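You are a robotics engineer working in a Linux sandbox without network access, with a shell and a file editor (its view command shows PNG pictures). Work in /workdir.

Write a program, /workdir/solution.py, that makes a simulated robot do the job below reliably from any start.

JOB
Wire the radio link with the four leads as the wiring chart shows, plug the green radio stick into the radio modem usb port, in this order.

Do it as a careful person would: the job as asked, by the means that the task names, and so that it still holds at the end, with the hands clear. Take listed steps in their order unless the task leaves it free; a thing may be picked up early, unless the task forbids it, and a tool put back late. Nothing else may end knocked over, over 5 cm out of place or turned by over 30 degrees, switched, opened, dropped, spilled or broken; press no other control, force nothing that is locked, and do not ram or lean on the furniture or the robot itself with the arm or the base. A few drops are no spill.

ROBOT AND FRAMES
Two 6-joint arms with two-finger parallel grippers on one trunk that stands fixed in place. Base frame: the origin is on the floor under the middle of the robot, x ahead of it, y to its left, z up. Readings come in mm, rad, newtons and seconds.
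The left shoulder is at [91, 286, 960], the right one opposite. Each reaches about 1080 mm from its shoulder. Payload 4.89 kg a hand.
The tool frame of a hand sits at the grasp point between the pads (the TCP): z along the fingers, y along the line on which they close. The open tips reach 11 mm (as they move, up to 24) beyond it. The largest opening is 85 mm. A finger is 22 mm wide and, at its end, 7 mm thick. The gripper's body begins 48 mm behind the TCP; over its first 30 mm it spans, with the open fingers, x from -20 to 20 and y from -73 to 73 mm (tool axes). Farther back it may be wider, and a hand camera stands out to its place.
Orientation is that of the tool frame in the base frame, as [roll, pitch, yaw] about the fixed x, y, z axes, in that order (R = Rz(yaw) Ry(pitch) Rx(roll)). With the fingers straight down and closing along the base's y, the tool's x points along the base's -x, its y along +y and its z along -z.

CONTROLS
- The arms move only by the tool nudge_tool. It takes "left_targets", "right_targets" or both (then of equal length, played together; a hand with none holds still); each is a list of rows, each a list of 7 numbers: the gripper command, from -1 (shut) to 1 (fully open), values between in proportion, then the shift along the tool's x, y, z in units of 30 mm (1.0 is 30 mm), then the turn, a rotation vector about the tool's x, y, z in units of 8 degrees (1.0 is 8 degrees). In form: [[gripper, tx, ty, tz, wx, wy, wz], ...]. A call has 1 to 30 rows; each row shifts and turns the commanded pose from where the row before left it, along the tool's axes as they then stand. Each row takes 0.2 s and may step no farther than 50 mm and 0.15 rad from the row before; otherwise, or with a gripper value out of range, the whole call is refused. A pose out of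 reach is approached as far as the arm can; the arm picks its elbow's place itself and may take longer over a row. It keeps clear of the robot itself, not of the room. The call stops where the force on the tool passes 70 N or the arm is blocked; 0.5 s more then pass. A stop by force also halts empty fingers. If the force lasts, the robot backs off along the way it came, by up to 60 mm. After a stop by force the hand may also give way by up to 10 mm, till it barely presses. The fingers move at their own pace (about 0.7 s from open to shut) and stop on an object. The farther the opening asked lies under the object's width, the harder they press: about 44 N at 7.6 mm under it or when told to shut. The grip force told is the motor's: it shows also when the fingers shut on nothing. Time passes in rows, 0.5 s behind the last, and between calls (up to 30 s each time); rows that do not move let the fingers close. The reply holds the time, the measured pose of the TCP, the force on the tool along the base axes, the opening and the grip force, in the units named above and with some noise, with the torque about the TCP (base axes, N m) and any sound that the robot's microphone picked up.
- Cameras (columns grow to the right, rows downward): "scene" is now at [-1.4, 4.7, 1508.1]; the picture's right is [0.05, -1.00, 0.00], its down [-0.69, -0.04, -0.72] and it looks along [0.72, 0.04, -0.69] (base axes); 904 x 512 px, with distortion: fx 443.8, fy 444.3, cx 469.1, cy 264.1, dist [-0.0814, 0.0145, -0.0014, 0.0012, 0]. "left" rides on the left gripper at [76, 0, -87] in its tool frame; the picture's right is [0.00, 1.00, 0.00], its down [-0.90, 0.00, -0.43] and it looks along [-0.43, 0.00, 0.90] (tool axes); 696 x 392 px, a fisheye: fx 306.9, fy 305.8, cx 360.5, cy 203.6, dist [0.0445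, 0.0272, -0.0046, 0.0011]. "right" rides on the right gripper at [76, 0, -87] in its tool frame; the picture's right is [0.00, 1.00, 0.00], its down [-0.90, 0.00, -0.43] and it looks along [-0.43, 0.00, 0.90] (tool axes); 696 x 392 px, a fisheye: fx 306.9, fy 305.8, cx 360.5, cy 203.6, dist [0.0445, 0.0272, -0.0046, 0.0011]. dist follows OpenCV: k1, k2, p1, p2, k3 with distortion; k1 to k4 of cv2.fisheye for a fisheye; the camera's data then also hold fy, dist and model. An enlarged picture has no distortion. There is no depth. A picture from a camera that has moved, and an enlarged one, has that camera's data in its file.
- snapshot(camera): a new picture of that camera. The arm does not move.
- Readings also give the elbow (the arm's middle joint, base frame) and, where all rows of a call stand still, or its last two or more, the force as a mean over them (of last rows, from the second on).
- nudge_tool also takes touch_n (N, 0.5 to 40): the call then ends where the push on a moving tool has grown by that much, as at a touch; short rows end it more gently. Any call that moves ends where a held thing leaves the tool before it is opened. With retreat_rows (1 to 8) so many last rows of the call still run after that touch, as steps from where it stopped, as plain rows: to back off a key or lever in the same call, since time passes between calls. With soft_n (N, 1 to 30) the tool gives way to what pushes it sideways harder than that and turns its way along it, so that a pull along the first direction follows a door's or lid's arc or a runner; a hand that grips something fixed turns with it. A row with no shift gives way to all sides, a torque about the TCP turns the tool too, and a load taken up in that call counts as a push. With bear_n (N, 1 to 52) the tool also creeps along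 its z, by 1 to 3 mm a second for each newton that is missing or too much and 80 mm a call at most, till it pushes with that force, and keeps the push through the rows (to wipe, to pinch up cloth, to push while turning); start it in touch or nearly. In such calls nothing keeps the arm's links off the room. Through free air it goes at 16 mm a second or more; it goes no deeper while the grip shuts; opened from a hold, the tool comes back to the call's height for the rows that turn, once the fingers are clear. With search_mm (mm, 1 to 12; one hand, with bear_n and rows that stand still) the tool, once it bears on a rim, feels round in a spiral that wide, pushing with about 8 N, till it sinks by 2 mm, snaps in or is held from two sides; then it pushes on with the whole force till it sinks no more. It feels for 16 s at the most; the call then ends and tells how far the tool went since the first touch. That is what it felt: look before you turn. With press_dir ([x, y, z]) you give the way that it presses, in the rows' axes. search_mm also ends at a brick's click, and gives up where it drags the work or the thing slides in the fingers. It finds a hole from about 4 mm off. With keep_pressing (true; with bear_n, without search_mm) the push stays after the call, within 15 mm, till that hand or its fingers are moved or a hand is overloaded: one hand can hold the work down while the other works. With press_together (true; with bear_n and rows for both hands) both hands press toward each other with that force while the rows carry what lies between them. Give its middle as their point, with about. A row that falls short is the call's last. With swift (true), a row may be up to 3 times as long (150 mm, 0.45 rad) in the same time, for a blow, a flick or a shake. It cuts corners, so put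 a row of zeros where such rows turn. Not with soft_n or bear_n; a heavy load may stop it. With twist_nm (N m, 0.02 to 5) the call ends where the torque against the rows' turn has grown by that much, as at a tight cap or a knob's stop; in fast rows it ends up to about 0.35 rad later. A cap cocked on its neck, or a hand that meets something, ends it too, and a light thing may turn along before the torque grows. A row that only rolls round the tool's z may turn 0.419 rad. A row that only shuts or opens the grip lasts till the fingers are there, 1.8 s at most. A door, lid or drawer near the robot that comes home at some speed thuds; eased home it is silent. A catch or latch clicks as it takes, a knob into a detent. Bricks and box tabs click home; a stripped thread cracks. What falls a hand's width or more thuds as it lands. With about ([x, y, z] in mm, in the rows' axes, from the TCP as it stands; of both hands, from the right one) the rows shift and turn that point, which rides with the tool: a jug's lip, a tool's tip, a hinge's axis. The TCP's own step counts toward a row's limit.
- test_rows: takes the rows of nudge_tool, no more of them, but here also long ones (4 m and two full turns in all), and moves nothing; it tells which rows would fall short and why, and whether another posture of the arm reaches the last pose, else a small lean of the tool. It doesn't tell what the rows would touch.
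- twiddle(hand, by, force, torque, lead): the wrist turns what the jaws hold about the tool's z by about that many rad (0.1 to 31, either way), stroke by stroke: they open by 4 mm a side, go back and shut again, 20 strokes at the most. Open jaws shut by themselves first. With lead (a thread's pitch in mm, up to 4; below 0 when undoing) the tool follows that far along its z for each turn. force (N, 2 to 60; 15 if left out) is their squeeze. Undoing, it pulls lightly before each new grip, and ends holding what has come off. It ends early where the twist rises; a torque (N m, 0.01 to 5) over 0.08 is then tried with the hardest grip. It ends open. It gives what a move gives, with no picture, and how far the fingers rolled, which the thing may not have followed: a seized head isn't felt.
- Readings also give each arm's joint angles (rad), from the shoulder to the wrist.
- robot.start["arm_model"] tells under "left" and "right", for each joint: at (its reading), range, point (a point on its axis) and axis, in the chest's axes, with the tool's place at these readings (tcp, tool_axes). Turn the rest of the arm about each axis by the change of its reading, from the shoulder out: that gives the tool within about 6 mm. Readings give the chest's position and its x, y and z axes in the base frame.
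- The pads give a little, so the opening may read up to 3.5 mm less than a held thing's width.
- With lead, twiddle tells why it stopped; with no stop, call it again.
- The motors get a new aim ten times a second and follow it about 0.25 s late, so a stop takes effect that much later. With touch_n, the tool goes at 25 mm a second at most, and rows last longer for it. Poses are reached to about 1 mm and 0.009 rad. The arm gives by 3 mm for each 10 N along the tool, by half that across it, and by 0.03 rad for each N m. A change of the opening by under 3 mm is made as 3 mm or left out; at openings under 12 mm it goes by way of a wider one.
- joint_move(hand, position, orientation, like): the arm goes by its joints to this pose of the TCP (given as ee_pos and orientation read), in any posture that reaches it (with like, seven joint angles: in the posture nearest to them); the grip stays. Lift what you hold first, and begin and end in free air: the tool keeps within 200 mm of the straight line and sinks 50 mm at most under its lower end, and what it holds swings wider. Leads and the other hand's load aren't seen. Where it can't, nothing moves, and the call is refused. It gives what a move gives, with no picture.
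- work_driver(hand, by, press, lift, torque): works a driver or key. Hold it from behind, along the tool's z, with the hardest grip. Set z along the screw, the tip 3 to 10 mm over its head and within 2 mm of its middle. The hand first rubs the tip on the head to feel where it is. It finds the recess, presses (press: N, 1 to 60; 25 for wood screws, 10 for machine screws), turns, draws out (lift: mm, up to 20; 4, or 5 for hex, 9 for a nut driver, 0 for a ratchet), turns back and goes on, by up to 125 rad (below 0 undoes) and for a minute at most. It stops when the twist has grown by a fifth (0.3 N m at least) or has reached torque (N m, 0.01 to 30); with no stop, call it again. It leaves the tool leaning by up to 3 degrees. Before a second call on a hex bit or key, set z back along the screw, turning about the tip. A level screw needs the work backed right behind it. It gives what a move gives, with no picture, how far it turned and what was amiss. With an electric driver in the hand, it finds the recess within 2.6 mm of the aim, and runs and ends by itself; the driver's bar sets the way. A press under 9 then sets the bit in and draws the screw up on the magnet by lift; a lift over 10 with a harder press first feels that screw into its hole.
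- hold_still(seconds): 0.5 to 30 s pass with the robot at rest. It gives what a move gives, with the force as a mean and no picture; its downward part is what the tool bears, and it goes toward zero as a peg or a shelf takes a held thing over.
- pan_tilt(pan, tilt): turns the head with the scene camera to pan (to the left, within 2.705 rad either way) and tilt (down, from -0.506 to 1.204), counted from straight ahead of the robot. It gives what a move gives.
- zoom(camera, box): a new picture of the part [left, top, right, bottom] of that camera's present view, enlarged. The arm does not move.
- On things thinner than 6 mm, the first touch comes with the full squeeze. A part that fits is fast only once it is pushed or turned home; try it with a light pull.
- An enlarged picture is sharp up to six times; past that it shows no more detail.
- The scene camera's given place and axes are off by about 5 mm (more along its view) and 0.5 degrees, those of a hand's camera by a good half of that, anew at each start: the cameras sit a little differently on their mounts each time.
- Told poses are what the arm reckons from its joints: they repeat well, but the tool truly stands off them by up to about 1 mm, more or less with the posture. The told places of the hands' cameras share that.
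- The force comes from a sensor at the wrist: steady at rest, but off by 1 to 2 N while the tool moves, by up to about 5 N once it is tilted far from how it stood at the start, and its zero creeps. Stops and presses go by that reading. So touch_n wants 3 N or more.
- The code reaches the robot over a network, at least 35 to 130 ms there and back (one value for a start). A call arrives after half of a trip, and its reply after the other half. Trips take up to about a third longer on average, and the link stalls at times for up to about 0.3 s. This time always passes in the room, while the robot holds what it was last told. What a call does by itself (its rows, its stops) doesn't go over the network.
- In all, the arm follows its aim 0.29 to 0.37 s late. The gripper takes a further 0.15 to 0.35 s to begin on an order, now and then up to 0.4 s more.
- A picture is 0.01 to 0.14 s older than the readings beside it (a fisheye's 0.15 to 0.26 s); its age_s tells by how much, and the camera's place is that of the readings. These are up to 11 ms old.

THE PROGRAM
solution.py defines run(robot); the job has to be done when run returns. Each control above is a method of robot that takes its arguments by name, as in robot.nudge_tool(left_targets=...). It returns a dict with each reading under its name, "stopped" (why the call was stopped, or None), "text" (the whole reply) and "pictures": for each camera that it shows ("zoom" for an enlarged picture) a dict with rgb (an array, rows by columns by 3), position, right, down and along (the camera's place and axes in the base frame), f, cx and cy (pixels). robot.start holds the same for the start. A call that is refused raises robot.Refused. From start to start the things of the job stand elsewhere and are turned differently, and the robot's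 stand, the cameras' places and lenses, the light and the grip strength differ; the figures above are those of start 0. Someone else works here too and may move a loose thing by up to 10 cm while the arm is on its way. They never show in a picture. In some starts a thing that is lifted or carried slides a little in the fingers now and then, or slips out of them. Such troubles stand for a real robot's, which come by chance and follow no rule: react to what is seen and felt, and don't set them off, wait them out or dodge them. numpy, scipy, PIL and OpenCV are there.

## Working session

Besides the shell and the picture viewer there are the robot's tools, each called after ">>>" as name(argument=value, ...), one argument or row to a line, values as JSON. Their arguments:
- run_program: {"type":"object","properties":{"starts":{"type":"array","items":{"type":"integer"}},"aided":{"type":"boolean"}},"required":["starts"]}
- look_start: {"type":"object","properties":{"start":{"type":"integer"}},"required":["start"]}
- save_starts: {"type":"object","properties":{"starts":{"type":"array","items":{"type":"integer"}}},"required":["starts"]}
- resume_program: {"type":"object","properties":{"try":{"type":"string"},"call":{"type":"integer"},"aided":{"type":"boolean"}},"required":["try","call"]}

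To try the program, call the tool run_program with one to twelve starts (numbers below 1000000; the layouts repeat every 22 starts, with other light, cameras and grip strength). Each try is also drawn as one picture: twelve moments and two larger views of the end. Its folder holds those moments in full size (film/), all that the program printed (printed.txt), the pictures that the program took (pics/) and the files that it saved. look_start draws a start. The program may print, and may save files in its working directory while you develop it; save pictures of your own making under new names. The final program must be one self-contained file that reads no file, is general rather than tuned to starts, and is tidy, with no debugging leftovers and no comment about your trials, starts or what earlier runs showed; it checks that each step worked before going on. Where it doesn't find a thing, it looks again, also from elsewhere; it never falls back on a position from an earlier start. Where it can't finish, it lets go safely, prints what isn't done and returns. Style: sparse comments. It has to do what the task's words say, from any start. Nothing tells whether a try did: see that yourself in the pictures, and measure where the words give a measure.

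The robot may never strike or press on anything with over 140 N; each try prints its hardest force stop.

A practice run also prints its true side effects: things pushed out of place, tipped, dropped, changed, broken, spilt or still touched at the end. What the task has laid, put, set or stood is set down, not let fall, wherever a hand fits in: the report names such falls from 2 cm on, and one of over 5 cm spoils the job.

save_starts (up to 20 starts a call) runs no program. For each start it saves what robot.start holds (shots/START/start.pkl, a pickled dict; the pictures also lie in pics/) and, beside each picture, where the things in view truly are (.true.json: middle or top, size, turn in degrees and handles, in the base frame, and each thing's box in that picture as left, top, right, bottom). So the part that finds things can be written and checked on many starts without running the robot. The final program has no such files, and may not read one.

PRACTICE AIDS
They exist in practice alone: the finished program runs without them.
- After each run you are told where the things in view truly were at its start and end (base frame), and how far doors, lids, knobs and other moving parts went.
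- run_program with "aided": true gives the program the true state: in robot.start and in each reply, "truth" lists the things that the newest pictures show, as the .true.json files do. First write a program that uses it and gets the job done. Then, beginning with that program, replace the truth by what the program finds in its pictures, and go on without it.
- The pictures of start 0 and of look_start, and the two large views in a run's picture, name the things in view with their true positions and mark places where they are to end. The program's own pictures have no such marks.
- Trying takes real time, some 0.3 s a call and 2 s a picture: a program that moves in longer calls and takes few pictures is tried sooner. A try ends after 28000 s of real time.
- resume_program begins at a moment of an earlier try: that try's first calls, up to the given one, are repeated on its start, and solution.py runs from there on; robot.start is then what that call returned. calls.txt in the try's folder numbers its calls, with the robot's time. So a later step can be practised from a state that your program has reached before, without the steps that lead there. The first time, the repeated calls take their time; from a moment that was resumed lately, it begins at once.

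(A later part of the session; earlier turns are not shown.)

```bash
cd /workdir && cat src/i_job.py
```

```text
STEPS = [(colour, port) for colour in LEADS for port in WIRING[colour]] + [("green", STICK_PORT)]
BENCH_SPOTS = [(-170, y) for y in (380, 200, 20, -170)]
STICK_SPOTS = [(40, 470), (130, 440), (-120, 430), (130, 300)] + BENCH_SPOTS
LEANS = np.radians([16, 20, 24, 12, 8, 28, 32])


class Job:
    def __init__(self, robot):
        self.cell = Cell(robot)
        self.hands = [Hand(self.cell, arm) for arm in self.cell.arms.values()]
        self.laid_home = dict.fromkeys(LEADS, 0)
        self.laid = {colour: [] for colour in LEADS}
        self.misses = dict.fromkeys(SHAPES, 0)
        self.bad_pinches = {colour: [] for colour in LEADS}
        self.slots, self.sought, self.unsure, self.checked = {}, set(), [], False

    def open_ports(self, colour):
        return [port for port in WIRING[colour] if port not in self.cell.plugged]

    def find(self, plan, colour, count, spots):
        """The loose plugs of a colour. With too few it looks from nearer by, then in the ports, then makes do."""
        for spot in [*spots, None]:
            found = [plug for fit, plug in plan.find(colour, count) if fit > 0.48]
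            if len(found) == count:
                trace("found", colour, *[np.r_[p.p[:2], np.degrees(p.heading)] for p in found])
                self.sought.discard(colour)
                return found
            if spot:
                self.cell.look_down(plan, *spot)
        if found and colour in self.sought:
            return found
        self.sought.add(colour)
        self.unsure += [step for step in self.missing() if step[0] == colour]
        raise Trouble(f"a {colour} plug is nowhere to be seen")

    def loops(self):
        return np.concatenate([np.zeros((0, 3))] + [loop_discs(WIRING[c]) for c in LEADS if not self.open_ports(c)])

    def hands_for(self, colour, port):
        tool = seat(colour, port) * grip_of(colour, LEANS[0]).inv()
        return sorted(self.hands, key=lambda hand: -self.cell.reach(hand.arm, tool))

    def taking(self, colour, plug, port, opening):
        """The room, the hand and the grip of the plainest way of taking a plug to a port, else of the roomiest."""
        cell, width, best = self.cell, round(2 * SHAPES[colour].half[1]), (-np.inf, None, None)
        hands = self.hands_for(colour, port)
        for skew, scant, lean, hand in itertools.product((0, 0.08, -0.08, 0.16, -0.16), (False, True), LEANS, hands):
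            grip, held = grip_of(colour, lean, scant), plug * Pose.level([0, 0, 0], skew)
            tools = [pose * grip.inv() for pose in (held, *carrying(colour, held, port), seat(colour, port))]
            room = cell.room(hand.arm, tools[:2], opening)
            if room > best[0] + 0.5:
                room = min(room, cell.room(hand.arm, tools[2:], width + 11) + 3)
            if room > best[0] + 0.5:
                best = room, hand, tools[0].inv() * plug
                note = (room, hand.arm.side, np.degrees([lean, skew]), scant, opening)  # DEBUG
            if best[0] > 6:
                break
        trace("taking", colour, port, *(note if best[1] else []))
        return best

    def shoving(self, colour, plug):
        """A hand, the plug's place at it and a stroke in the plug's axes that takes it towards the open, or None."""
        x, y, _ = plug.p
        goal = ROW_LEFT + 70 if y > ROW_LEFT - 60 else np.clip(y, -200, 300)
        heading = np.arctan2(y - goal, x + 130)
        end = 0 if abs(wrap(heading - plug.heading)) < np.pi / 2 else np.pi
        steer, best = np.clip(wrap(plug.heading + end - heading) / 2.5, -0.2, 0.2), (-np.inf, None)
        for veer, hand, lean, tilt, skew in itertools.product((0, -0.25), self.hands, np.arange(0, 0.7, 0.08),
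                                                              (0, 0.1, -0.1, 0.2, 0.32), (0, 0.12, -0.12, 0.3, -0.3, 0.5)):
            fuss = 5 * lean + 6 * abs(tilt) + 12 * abs(skew) + 25 * abs(veer)
            if 8 - fuss > best[0]:
                grip = behind(colour, end, lean, tilt, skew)
                stroke = -STROKE * unit(end + steer + veer + np.clip(skew, -0.12, 0.12))
                room = self.cell.room(hand.arm, shoved(plug, grip, stroke), 0)
                if room > 2 and min(room, 8) - fuss > best[0]:
                    best = min(room, 8) - fuss, (hand, grip, stroke)
                    note = (room, np.degrees([lean, tilt, skew, steer, veer]))  # DEBUG
        trace("shoving", plug.p[:2], np.degrees(plug.heading), *(note if best[1] else []))
        return best[1]

    def take(self, colour, plug, port, discs):
        """Grips the plug and tells with which hand; where that has little room, first shoves the plug into the open."""
        for _ in range(30):
            roomy = colour != "green" and finger_room(discs, plug.p, plug.heading, OPEN) > 3
            opening, guess = OPEN if roomy else round(2 * SHAPES[colour].half[1]) + 12, plug
            room, hand, grip = self.taking(colour, plug, port, opening)
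            shoving = self.shoving(colour, plug) if room < 4 else None
            if shoving:
                hand, grip, stroke = shoving
            elif room < 0.5:
                raise Trouble(f"no hand can get at the {colour} plug")
            hand.arm.opening = 0 if shoving else opening
            plug = hand.hover_over(colour, guess, grip)
            off = np.linalg.norm(plug.p - guess.p) + 40 * abs(wrap(plug.heading - guess.heading))
            if off > (3 if shoving else np.clip(room - 3, 2.5, 14)):
                continue
            if not shoving:
                hand.close_on(colour, plug, grip)
                return hand
            plug = hand.shove(colour, plug, grip, stroke)
        raise Trouble(f"the {colour} plug could not be brought within reach")

    def plug_in(self, colour, plug, port, discs):
        self.misses[colour] += 1
        hand = self.take(colour, plug, port, discs)
        self.unsure, self.checked = [(colour, port)], False
        hand.plug_in(port)
        self.unsure, self.misses[colour] = [], 0

    def clear_stick(self, stick, leads):
        """Sets the stick aside if it lies in the way of the leads; tells whether it did."""
        own = plug_discs("green", stick)
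        discs = np.concatenate([self.loops()] + [lead.discs for lead in leads.values()])
        if not (touching(own, discs).any() or ((own[:, 0] < 0) & (own[:, 1] < ROW_LEFT - 25)).any()):
            return False
        hand = self.take("green", stick, STICK_PORT, discs)
        places = [Pose([x, y, stick.p[2]]) for x in range(-20, -240, -20) for y in (ROW_LEFT + 85, ROW_LEFT + 60)]
        places = [place for place in places if self.cell.room(hand.arm, [place * hand.grip.inv()], 32) > 4]
        hand.set_down(max(places, default=stick, key=lambda place: min(
            15, *(finger_room(discs, place([x, 0, 0]), 0, 32) for x in range(-40, 31, 10)))))
        return True

    def slots_key(self, hand, flip, side):
        return hand.arm.side, flip, 20 * np.ceil(side / 20 - 0.5), bool(self.cell.plugged)

    def free_slots(self, hand, flip, side):
        key = self.slots_key(hand, flip, side)
        if key not in self.slots:
            self.slots[key] = [s for s in SLOTS if cord_path(self.cell, hand.arm, laying(self.cell, s, key[2] + 10), flip - np.pi / 2)]
        return [s for s in self.slots[key] if SLOTS[0] + splay(side) <= s <= SLOTS[-1] - splay(side)]

    def lifts(self, lead, discs):
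        """The ways of lifting a lead, one for each hand and each way round of it."""
        found, pinches = [], lead.pinches(discs, self.bad_pinches[lead.colour])
        for hand, flip in itertools.product(self.hands, (0, np.pi)):
            for point, heading, side in pinches[:24:3]:
                lift = cord_path(self.cell, hand.arm, lifting(self.cell, lead, point, side), heading + flip)
                if lift:
                    found.append((side, hand, flip, point, heading + flip, lift))
                    break
        return sorted(found, key=lambda f: f[0])

    def sort(self, plan, leads, fixed):
        """Moves one lead if they don't all lie in front of their ports yet; tells whether it did."""
        middles = {c: np.mean([PORTS[port][0][1] for port in WIRING[c]]) for c in LEADS}
        homes = dict(zip(sorted(LEADS, key=middles.get), np.linspace(min(middles.values()) - 8, max(middles.values()) + 8, 4)))
        covers = []
        for a, b in itertools.combinations(leads.values(), 2):
            balance = b.hidden_by(plan, a) - a.hidden_by(plan, b)
            if touching(a.discs, b.discs).any():  # DEBUG
                trace("touch", a.colour, b.colour, b.hidden_by(plan, a), a.hidden_by(plan, b))  # DEBUG
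            if abs(balance) > 1:
                covers.append((a.colour, b.colour) if balance > 0 else (b.colour, a.colour))

        def others(colour, without=()):
            return np.concatenate([fixed] + [lead.discs for c, lead in leads.items() if c != colour and c not in without])

        ready = [c for c, lead in leads.items() if self.laid_home[c] > 2 or not self.misses[c] > 1
                 and lead.ready(homes[c], others(c)) and not any(c in pair for pair in covers)]
        trace("covers", covers, "ready", ready, {c: np.round(l.span).tolist() for c, l in leads.items()})
        if len(ready) == len(leads):
            return False
        lifts = {c: self.lifts(lead, others(c, [top for top, under in covers if under == c])) for c, lead in leads.items()}
        slots = {c: {s: splay(side) for side, hand, flip, *_ in lifts[c][::-1] for s in self.free_slots(hand, flip, side)
                     if self.laid[c][-3:].count(s) < 2} for c in leads}
        ranges = [self.free_slots(hand, flip, CORD_LENGTH / 2) for hand in self.hands for flip in (0, np.pi)]
        slots.update({slot: {s: 0 for one in ranges if slot in one for s in one} for slot in SLOTS})
        near = fixed[fixed[:, 0] < -85]
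        blocked = [(y - radius, y + radius) for _, y, radius in near]
        spans = {c: np.clip(lead.span, homes[c] - 70, homes[c] + 70) if c in ready else lead.span for c, lead in leads.items()}
        moves = sorting(spans, covers, homes, ready, slots, blocked) or gathering(spans, covers, ready, slots, blocked)
        trace("moves", moves, {c: len(lifts[c]) for c in leads})
        if not moves:
            raise Trouble("no lead can be lifted")
        colour, slot = moves[0]
        self.move_lead(colour, slot, lifts[colour])
        self.laid_home[colour] += abs(slot - homes[colour]) <= HOME_SLACK
        self.laid[colour].append(slot)
        self.misses[colour] = 0
        return True

    def move_lead(self, colour, slot, lifts):
        lifts = [(side, hand, flip, *rest) for side, hand, flip, *rest in lifts if slot in self.free_slots(hand, flip, side)]
        for (side, hand, flip, point, heading, lift), cramped in itertools.product(lifts, range(5)):
            lay = cord_path(self.cell, hand.arm, laying(self.cell, slot, side, cramped), flip - np.pi / 2)
            if lay and hand.arm.can_follow([self.cell.bench * tool for tool in lift + lay]):
                trace("transfer", colour, slot, hand.arm.side, point, side, cramped)
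                self.bad_pinches[colour].append(point)
                hand.transfer(colour, point, heading, lift, lay)
                self.bad_pinches[colour].clear()
                return
        for side, hand, flip, point, *_ in lifts:
            key = self.slots_key(hand, flip, side)
            self.slots[key] = [s for s in self.slots[key] if s != slot]
            self.bad_pinches[colour].append(point)
        raise Trouble(f"the {colour} lead can't be moved within the arms' reach")

    def wire_step(self):
        plan = self.cell.overview()
        plugs = {c: self.find(plan, c, len(self.open_ports(c)), BENCH_SPOTS) for c in LEADS if self.open_ports(c)}
        leads = {c: Lead(plan, c, found) for c, found in plugs.items() if len(self.open_ports(c)) == 2}
        sticks = [plug for fit, plug in plan.find("green", 1) if fit > 0.48 and STICK_PORT not in self.cell.plugged]
        fixed = np.concatenate([self.loops()] + [plug_discs("green", stick) for stick in sticks])
        draw(plan, leads)
        if len(leads) == len(plugs) and (any(self.clear_stick(s, leads) for s in sticks) or self.sort(plan, leads, fixed)):
            return
        colour = min(plugs, key=lambda c: len(self.open_ports(c)))
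        plug = max(plugs[colour], key=lambda plug: plug.p[1])
        discs = np.concatenate([fixed] + [lead.discs for c, lead in leads.items() if c != colour])
        self.plug_in(colour, plug, self.open_ports(colour)[0], discs)

    def stick_step(self):
        plan = self.cell.overview()
        self.plug_in("green", self.find(plan, "green", 1, STICK_SPOTS)[0], STICK_PORT, self.loops())

    def missing(self):
        return [(colour, port) for colour, port in STEPS if port not in self.cell.plugged]

    def check(self, colour, port):
        """Looks whether the plug sits in its port, and pushes it home if it stands out."""
        cell, hand = self.cell, self.hands_for(colour, port)[0]
        hand.arm.opening = round(2 * SHAPES[colour].half[1]) + 12
        for lean in (LEANS[0], LEANS[-1]):
            grip = grip_of(colour, lean)
            cell.travel(hand.arm, (seat(colour, port) * grip.inv()).shifted(UP * HOVER))
            plug = hand.inspect(colour, port)
            if plug or hand.sees_empty(port):
                cell.plugged.pop(port, None)
                break
        if plug and plug.p[0] > seat(colour, port).p[0] - 2.5:
            cell.plugged[port] = colour
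        elif plug:
            self.unsure.append((colour, port))
            hand.close_on(colour, Pose([plug.p[0], *PORTS[port][0][1:]]), grip)
            if not hand.push_home(port):
                raise Trouble(f"the {colour} plug did not click into {port}")
        trace("check", colour, port, port in cell.plugged)

    def step(self):
        """Does the next thing; tells whether any was left."""
        missing = self.missing()
        wired = all(colour == "green" for colour, _ in missing)
        if any(hand.arm.popped for hand in self.hands) or wired and not self.checked:
            self.unsure, self.checked = [step for step in STEPS if step not in missing or step in self.unsure], True
            for hand in self.hands:
                hand.arm.popped = False
        if self.unsure:
            self.check(*self.unsure.pop(0))
        elif missing:
            self.stick_step() if wired else self.wire_step()
        else:
            return False
        return True

    def work(self):
        self.cell.survey()
        setbacks, tidy = 0, True
        for _ in range(130):
            try:
                if not tidy:
                    self.let_go()
                tidy = True
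                if not self.step():
                    break
            except (Trouble, self.cell.robot.Refused) as trouble:
                print("Setback:", trouble)
                trace("TROUBLE", trouble)
                setbacks, tidy = setbacks + 1, False
                if setbacks > 14:
                    break

    def let_go(self):
        for hand in self.hands:
            hand.give_up()

    def withdraw(self):
        self.let_go()
        for arm in self.cell.arms.values():
            self.cell.go_home(arm)


def run(robot):
    job = Job(robot)
    for part in (job.work, job.withdraw):
        try:
            part()
        except Exception as trouble:
            print("Stopped:", trouble)
            import traceback; trace(traceback.format_exc())  # DEBUG
    for colour, port in job.missing():
        print(f"Not done: {colour} plug into {port}")
    job.cell.overview()  # DEBUG
```

```bash
cd /workdir && cat src/a_geom.py src/b_bench.py src/c_arm.py
```

```text
"""Wire the radio link as its chart shows, then plug in the radio stick."""
import functools
import heapq
import itertools

import cv2
import numpy as np
from scipy import ndimage, optimize, sparse
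from scipy.sparse.csgraph import dijkstra
from scipy.spatial.transform import Rotation

UP = np.array([0.0, 0.0, 1.0])


class Trouble(Exception):
    """A step did not work out."""


def unit(heading):
    return np.array([np.cos(heading), np.sin(heading), 0.0])


def wrap(angle):
    return (angle + np.pi) % (2 * np.pi) - np.pi


def rot(vector):
    return cv2.Rodrigues(np.asarray(vector, float))[0]


def rotvec(matrix):
    return Rotation.from_matrix(matrix).as_rotvec()


class Pose:
    def __init__(self, p, R=np.eye(3)):
        self.p, self.R = np.array(p, float), R

    @staticmethod
    def level(p, heading):
        return Pose(p, rot(UP * heading))

    @property
    def heading(self):
        return np.arctan2(self.R[1, 0], self.R[0, 0])

    def __call__(self, points):
        return np.asarray(points, float) @ self.R.T + self.p

    def __mul__(self, other):
        return Pose(self(other.p), self.R @ other.R)

    def inv(self):
        return Pose(-self.R.T @ self.p, self.R.T)

    def shifted(self, by):
        return Pose(self.p + by, self.R)

    def varied(self, six):
        return self * Pose(six[:3], rot(six[3:]))


class View:
    """A picture with its camera; mount corrects the camera's told place."""

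    def __init__(self, picture, mount=np.zeros(6)):
        self.rgb = np.asarray(picture["rgb"])
        u, _, v = np.linalg.svd(np.column_stack([picture[k] for k in ("right", "down", "along")]))
        self.told = Pose(picture["position"], u @ v)
        self.pose = self.told.varied(mount)
        self.focal = np.array([picture["f"], picture.get("fy", picture["f"])])
        self.centre = np.array([picture["cx"], picture["cy"]])
        self.model = picture.get("model")
        self.dist = picture.get("dist")

    def project(self, points, pose=None):
        x, y, z = np.moveaxis((pose or self.pose).inv()(points), -1, 0)
        if self.model == "fisheye":
            r = np.hypot(x, y) + 1e-9
            t = np.arctan2(r, z)
            s = t * np.polyval([*self.dist[3::-1], 1], t * t) / r
            a, b = x * s, y * s
        else:
            z = np.maximum(z, 1e-3)
            a, b = np.clip(x / z, -9, 9), np.clip(y / z, -9, 9)
            if self.model:
                k1, k2, p1, p2, k3 = self.dist
                r2 = np.minimum(a * a + b * b, 2.5)
                s = np.polyval([k3, k2, k1, 1], r2)
                a, b = (a * s + 2 * p1 * a * b + p2 * (r2 + 2 * a * a),
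                        b * s + 2 * p2 * a * b + p1 * (r2 + 2 * b * b))
        return np.stack([a, b], -1) * self.focal + self.centre

    def inside(self, pixels, margin=1):
        size = np.array(self.rgb.shape[1::-1])
        return ((pixels >= margin) & (pixels < size - 1 - margin)).all(-1)

    def sample(self, points, image=None):
        """Values of the picture at a 2-d array of points, and which of them it shows."""
        uv = self.project(points).astype(np.float32)
        image = self.rgb if image is None else image
        values = cv2.remap(image, uv[..., 0], uv[..., 1], cv2.INTER_LINEAR, borderMode=cv2.BORDER_REPLICATE)
        return values, self.inside(uv)


def grid(xs, ys, zs):
    return np.squeeze(np.stack(np.meshgrid(xs, ys, zs, indexing="ij"), -1)).astype(float)


def log_colour(rgb, blur):
    return np.log(cv2.GaussianBlur(rgb.astype(np.float32), (0, 0), blur) + 8)


def resample(line, step):
    lengths = np.r_[0, np.cumsum(np.linalg.norm(np.diff(line, axis=0), axis=1))]
    at = np.linspace(0, lengths[-1], max(2, round(lengths[-1] / step) + 1))
    return np.column_stack([np.interp(at, lengths, column) for column in np.transpose(line)])


def cheapest_path(cost, ends, length):
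    """The cells of a cheap way across a grid of costs, between two ends or from one, drawn out towards the given length."""
    index = np.arange(cost.size).reshape(cost.shape)
    cells = np.column_stack(np.unravel_index(index.ravel(), cost.shape))
    pairs = [(index[:-1], index[1:]), (index[:, :-1], index[:, 1:]),
             (index[:-1, :-1], index[1:, 1:]), (index[:-1, 1:], index[1:, :-1])]
    a, b = (np.concatenate([part.ravel() for part in side]) for side in zip(*pairs))

    def graph(a, b, weight):
        return sparse.csr_matrix((weight * np.linalg.norm(cells[a] - cells[b], axis=1), (a, b)), (cost.size,) * 2)

    total, trees = 0, []
    for end in ends:
        root = index[tuple(np.clip(np.int32(end), 0, np.subtract(cost.shape, 1)))]
        spent, before = dijkstra(graph(a, b, (cost.flat[a] + cost.flat[b]) / 2), False, root, True)
        reached = np.flatnonzero(before >= 0)
        gone = dijkstra(graph(reached, before[reached], 1), False, root)
        total += spent + (12 * abs(gone - length / 2) if len(ends) == 2 else 4 * abs(gone - length))
        trees.append(before)
    halves = [[total.argmin()], [total.argmin()]]
    for half, before in zip(halves, trees):
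        while before[half[-1]] >= 0:
            half.append(before[half[-1]])
    return cells[halves[0][::-1] + halves[1][1:]]


def disc(radius):
    return cv2.getStructuringElement(cv2.MORPH_ELLIPSE, (2 * radius + 1,) * 2)

# The bench frame: x into the devices (their faces at 0), y to the left, z up from the bench top.
DEVICE_DEPTH, DEVICE_HEIGHT, PORT_HEIGHT = 90.0, 80.0, 40.0
DEVICES = (  # middle, width, colour, ports from left to right
    (359.8, 100.0, (52, 54, 57), (("12V", "barrel", 22), ("24V", "barrel", -22))),
    (227.0, 126.0, (222, 222, 220), (("DC", "barrel", 41), ("USB", "usb", 0), ("LAN", "network", -41))),
    (61.5, 164.0, (86, 92, 99), (("1", "network", 60), ("2", "network", 20),
                                  ("3", "network", -20), ("4", "network", -60))),
    (-90.3, 100.0, (45, 94, 100), (("NET", "network", 22), ("TRIG", "jack", -22))),
    (-208.3, 98.0, (180, 172, 149), (("IN", "jack", 22), ("OUT", "jack", -22))),
)
PORTS = {name: (np.array([0.0, middle + y, PORT_HEIGHT]), kind, colour)
         for middle, _, colour, ports in DEVICES for name, kind, y in ports}
MOUTHS = {"network": (13.0, 9.0), "usb": (13.0, 5.4), "barrel": (6.5,), "jack": (4.5,)}
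WIRING = {"black": ("24V", "DC"), "yellow": ("LAN", "2"), "blue": ("3", "NET"), "red": ("TRIG", "IN")}  # as on the chart
STICK_PORT = "USB"
USUAL_BENCH_HEIGHT, BENCH_COLOUR = 740.0, (145, 145, 147)


def guess_benches(view, count=8):
    """Places where the picture shows the colours of the row of devices, the best first."""
    cell, reach = 8.0, 53
    xs, ys = np.arange(-220, 1650, cell), np.arange(-1100, 1100, cell)
    image = log_colour(view.rgb, 1.5)
    spots = []
    for x, z, light in ((-25.0, 0.0, None), (0.0, 26.0, 0), (28.0, DEVICE_HEIGHT, 20)):
        values, seen = view.sample(grid(xs, ys, USUAL_BENCH_HEIGHT + z), image)
        values = np.where(seen[..., None], values, 0)
        for (middle, width, colour, _), k in itertools.product(DEVICES, (-0.36, 0.36)):
            colour = np.float32(BENCH_COLOUR) if light is None else np.float32(colour) + light
            spots.append((values, [x, middle + width * k, 0], np.log(colour + 8)))
    found = []
    for heading in np.radians(np.arange(-81, 82, 3)):
        errors = []
        for values, point, colour in spots:
            i, j = np.round(rot(UP * heading) @ point / cell).astype(int)[:2] + reach
            errors.append(values[i:i + len(xs) - 2 * reach, j:j + len(ys) - 2 * reach] - colour)
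        errors = np.array(errors)
        errors -= np.sort(errors, axis=0)[10:-10].mean(0)
        grey = errors.mean(-1)
        miss = (grey / 0.25) ** 2 + ((errors - grey[..., None]) ** 2).sum(-1) / 0.1 ** 2
        score = np.exp(-miss / 2).mean(0)
        i, j = np.unravel_index(score.argmax(), score.shape)
        found.append((score[i, j], xs[i + reach], ys[j + reach], heading))
    return [Pose.level([x, y, USUAL_BENCH_HEIGHT], heading) for _, x, y, heading in sorted(found)[:-count - 1:-1]]


def locate_bench(view):
    """The bench's frame as the scene camera has it, or None."""
    for bench in guess_benches(view):
        view.pose = view.told
        for reach in (24, 8, 4):
            pixels = find_ports(view, bench, reach)
            if len(pixels) < 3:
                break
            bench, mounts, error = fit_bench(bench, [("scene", view, pixels)])
            view.pose = view.told.varied(mounts["scene"])
        trace("bench guess", bench.p, np.degrees(bench.heading), len(pixels))
        if len(pixels) >= 6 and error < 1.2:
            return bench
    return None


def port_pattern(name, cell, blur):
    _, kind, colour = PORTS[name]
    mouth = np.array(MOUTHS[kind]) / 2
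    y, z = np.meshgrid(np.arange(-round(11 / cell), round(11 / cell) + 1) * cell,
                       np.arange(-round(8 / cell), round(8 / cell) + 1) * cell)
    out = np.hypot(y, z) - mouth[0] if len(mouth) == 1 else np.maximum(abs(y) - mouth[0], abs(z) - mouth[1])
    hole, ring = np.clip(0.5 - out / cell, 0, 1), np.clip(0.5 - (out - 0.7) / cell, 0, 1)
    pattern = 28 * hole + 165 * (ring - hole) + np.mean(colour) * (1 - ring)
    return cv2.GaussianBlur(pattern.astype(np.float32), (0, 0), blur / cell)


def port_match(view, bench, name, reach, cell):
    """How well the port's pattern fits at each shift on its face."""
    middle = PORTS[name][0]
    away = np.linalg.norm(bench(middle) - view.pose.p)
    pattern = port_pattern(name, cell, max(0.25, 0.7 * away / view.focal[0]))
    n = round(reach / cell)
    rows, columns = (np.arange(-n - k // 2, n + k // 2 + 1) * cell for k in pattern.shape)
    points = np.swapaxes(grid(0, middle[1] + columns, middle[2] + rows), 0, 1)
    face, seen = view.sample(bench(points), view.rgb.mean(-1, dtype=np.float32))
    match = cv2.matchTemplate(face, pattern, cv2.TM_CCOEFF_NORMED)
    hidden = cv2.matchTemplate(np.float32(~seen), np.ones_like(pattern), cv2.TM_CCORR) > 0.5
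    return np.where(hidden, 0, match)


def find_ports(view, bench, reach, names=PORTS, depths=(0,)):
    """Pixels of the ports that are seen within reach (mm) of where the bench puts them."""
    near, cell, pixels = min(reach, 5.0), 0.25, {}
    if reach > near:
        total = np.array([sum(np.maximum(port_match(view, bench * Pose([depth, 0, 0]), name, reach, 0.5), 0) ** 2
                              for name in names) for depth in depths])
        total = ndimage.gaussian_filter(ndimage.maximum_filter(total, (1, 5, 5)), (0, 2, 2))
        k, i, j = np.unravel_index(total.argmax(), total.shape)
        bench = bench * Pose([depths[k], 0.5 * j - reach, 0.5 * i - reach])
    for name in names:
        match = port_match(view, bench, name, near, cell)
        i, j = np.unravel_index(match.argmax(), match.shape)
        if match[i, j] > 0.7 and 0 < min(i, j) and max(i, j) < len(match) - 1:
            fine = [(a - c) / (2 * (a - 2 * b + c) - 1e-9) for a, b, c in (match[i, j - 1:j + 2], match[i - 1:i + 2, j])]
            offset = np.array([0, j + fine[0] - len(match) // 2, i + fine[1] - len(match) // 2]) * cell
            pixels[name] = view.project(bench(PORTS[name][0] + offset))
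    return pixels


def fit_bench(bench, sightings, finger_offsets={}):
    """Adjusts the bench and the cameras' mounts to sightings (camera, view, ports' pixels)."""
    cameras = sorted({camera for camera, _, _ in sightings})
    doubt = {"scene": [6] * 3 + [0.01] * 3, "left": [3] * 3 + [0.005] * 3, "right": [3] * 3 + [0.005] * 3}
    spread = np.concatenate([[200, 200, 30, 0.3]] + [doubt[c] for c in cameras])
    base = np.r_[bench.p, bench.heading, np.zeros(6 * len(cameras))]

    def misses(x):
        x = base + x * spread
        frame, out = Pose.level(x[:3], x[3]), []
        for camera, view, pixels in sightings:
            k = 4 + 6 * cameras.index(camera)
            points = frame([PORTS[name][0] for name in pixels])
            mm = np.linalg.norm(points - view.told.p, axis=1, keepdims=True) / view.focal[0]
            out.append((view.project(points, view.told.varied(x[k:k + 6])) - list(pixels.values())) * mm)
        return np.concatenate(out).ravel()

    def cost(x):
        e = misses(x) / 0.3
        _, down, along = CAMERA.inv()(FINGER_MIDDLE)
        fingers = [(x * spread)[4 + 6 * k:10 + 6 * k] @ [1, 0, 0, 0, along, -down] + finger_offsets[c]
                   for k, c in enumerate(cameras) if c in finger_offsets]
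        return np.r_[e / (1 + (e / 2) ** 2) ** 0.25, np.divide(fingers, 0.1), x]

    best = optimize.least_squares(cost, np.zeros(len(base))).x
    x = base + best * spread
    mounts = {c: x[4 + 6 * k:10 + 6 * k] for k, c in enumerate(cameras)}
    return Pose.level(x[:3], x[3]), mounts, np.sqrt(np.mean(misses(best) ** 2))


STILL = [0.0] * 6
GIVE = 0.27  # mm for each newton on a leaning hand
FINGER_MIDDLE = np.array([11.0, 0.0, -8.0])
CAMERA = Pose([76.4, 0, -87.3], np.array([[0, -0.902, -0.431], [1, 0, 0], [0, -0.431, 0.902]]))


def tool_axes(heading, lean):
    """Fingers down, leaning towards the heading and closing across it."""
    return rot(UP * heading) @ rot([0, np.pi - lean, 0])


class Arm:
    def __init__(self, robot, side):
        self.robot, self.side, self.opening = robot, side, 85.0
        self.reply = robot.start
        self.aim, self.popped = self.pose, False
        self.joints = list(robot.start[side + "_joint angles"])
        model = robot.start["arm_model"][side]
        point, axis, tcp = (np.array(model[k]) for k in ("point", "axis", "tcp"))
        self.base = point[0] + robot.start["chest position"]
        self.upper, self.fore = (np.linalg.norm(np.cross(point[j] - point[i], axis[1])) for i, j in ((1, 3), (3, 4)))
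        self.wrist = abs((point[6] - point[5]) @ axis[5])
        self.hand = abs((tcp - point[5]) @ axis[6])
        self.offset = (point[6] - point[0]) @ axis[1]

    @property
    def pose(self):
        return Pose(self.reply[self.side + "_ee_pos"],
                    Rotation.from_euler("xyz", self.reply[self.side + "_orientation"]).as_matrix())

    @property
    def gap(self):
        return self.reply[self.side + "_finger_gap"]

    @property
    def squeeze(self):
        return self.reply[self.side + "_gripper_force"]

    @property
    def force(self):
        return np.array(self.reply[self.side + "_wrist_force"])

    def heard(self, sound):
        return any("heard" in line and sound in line for line in self.reply["text"].split("\n"))

    def posture(self, pose):
        """Reach to spare (mm), the arm's azimuth, the roll of its last joint, and points along its links."""
        centre = pose.p - self.hand * pose.R[:, 2] - self.base
        radius = max(np.hypot(*centre[:2]), 1.0)
        azimuth = np.arctan2(centre[1], centre[0]) - np.arcsin(np.clip(self.offset / radius, -1, 1))
        out, across = unit(azimuth), unit(azimuth + np.pi / 2)
        link = np.cross(pose.R[:, 2], across)
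        link /= np.linalg.norm(link)
        roll = np.arctan2(-pose.R[:, 1] @ link, -pose.R[:, 0] @ link)
        side = self.offset * across
        wrist = centre - self.wrist * link - side
        span = np.linalg.norm(wrist)
        rise = np.arctan2(wrist[2], wrist @ out) + np.arccos(
            np.clip((span ** 2 + self.upper ** 2 - self.fore ** 2) / (2 * span * self.upper), -1, 1))
        elbow = self.upper * (np.cos(rise) * out + np.sin(rise) * UP)
        points = self.base + np.array([side, elbow + side, elbow, wrist, wrist - 0.2 * side, wrist + side, centre])
        spare = min(self.upper + self.fore + 4 - span, wrist @ out - 60, span - 168, (3.0 - abs(roll)) * 100)
        return spare, azimuth, roll, points

    def call(self, rows, **options):
        grip = float(np.clip(self.opening / 42.5 - 1, -1, 1))
        rows = [[grip, *map(float, row)] for row in rows]
        self.reply = self.robot.nudge_tool(**{self.side + "_targets": rows}, **options)
        self.popped |= self.heard("pop")
        for row in np.array(rows):
            self.aim = self.aim.varied(np.r_[row[1:4] * 30, row[4:] * np.radians(8)])
        if options.get("bear_n") and not self.reply["stopped"]:
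            self.aim = self.pose.shifted(-GIVE * self.force)
        elif self.reply["stopped"] or np.any(np.array(rows)[:, 1:]) and np.linalg.norm(self.aim.p - self.pose.p) > 4:
            self.aim = self.pose
        trace("   ", self.side, len(rows), "t", self.reply["time_s"], self.pose.p, "F", self.force, "gap", self.gap,
              (self.reply["stopped"] or "")[:110], *[l for l in self.reply["text"].split("\n") if "heard" in l])
        if "fell short" in self.reply["text"] or "left the" in self.reply["text"] or "slid" in self.reply["text"]: trace("SHORT", self.reply[self.side + "_joint angles"], self.reply["text"][:600].replace("\n", " | "))  # DEBUG
        return self.reply["stopped"]

    def rows(self, poses, step):
        """Rows that lead through the poses, turning the way round that the last joint allows."""
        rows, at = [], self.aim
        for goal in poses:
            legs = [goal]
            swing, roll = np.subtract(self.posture(goal)[1:3], self.posture(at)[1:3])
            if abs(roll) > 2.0:
                legs.insert(0, Pose((at.p + goal.p) / 2, rot(UP * (swing + roll) / 2) @ at.R))
            for leg in legs:
                shift, turn = leg.p - at.p, rotvec(at.R.T @ leg.R)
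                n = int(max(np.linalg.norm(shift) / step, np.linalg.norm(turn) / min(0.13, step / 200))) + 1 if step else 1
                for _ in range(n):
                    rows.append(np.r_[at.R.T @ shift / n / 30, turn / n / np.radians(8)])
                    at = Pose(at.p + shift / n, at.R @ rot(turn / n))
        return rows

    def can_follow(self, poses):
        rows = [[0.0, *map(float, row)] for row in self.rows(poses, None)]
        text = self.robot.test_rows(**{self.side + "_targets": rows})["text"]
        trace("test", self.side, text[:200])
        return "fall short" not in text

    def follow(self, poses, step=40.0, **options):
        """Moves through the poses; tells why it stopped short, or None."""
        rows = self.rows(poses, step)
        for part in np.array_split(rows, -(-len(rows) // 30)):
            stopped = self.call(part, **options)
            if stopped:
                return stopped
        return None

    def move(self, *poses, step=40.0, exact=False):
        stopped = self.follow(poses, step)
        goal = poses[-1]
        miss = goal.p - self.pose.p
        if not stopped and np.linalg.norm(miss) > (0.6 if exact else 4):
            stopped = self.follow([Pose(self.aim.p + miss, goal.R)], step)
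        if stopped or np.linalg.norm(goal.p - self.pose.p) > 5:
            raise Trouble(f"the {self.side} hand did not get where it was sent")

    def jump(self, pose):
        """Goes to the pose by the joints, in a posture like that of the start."""
        self.reply = self.robot.joint_move(hand=self.side, position=list(pose.p), like=self.joints,
                                           orientation=list(Rotation.from_matrix(pose.R).as_euler("xyz")))
        self.aim = self.pose

    def fingers(self, opening):
        self.opening = opening
        self.call([STILL])
```

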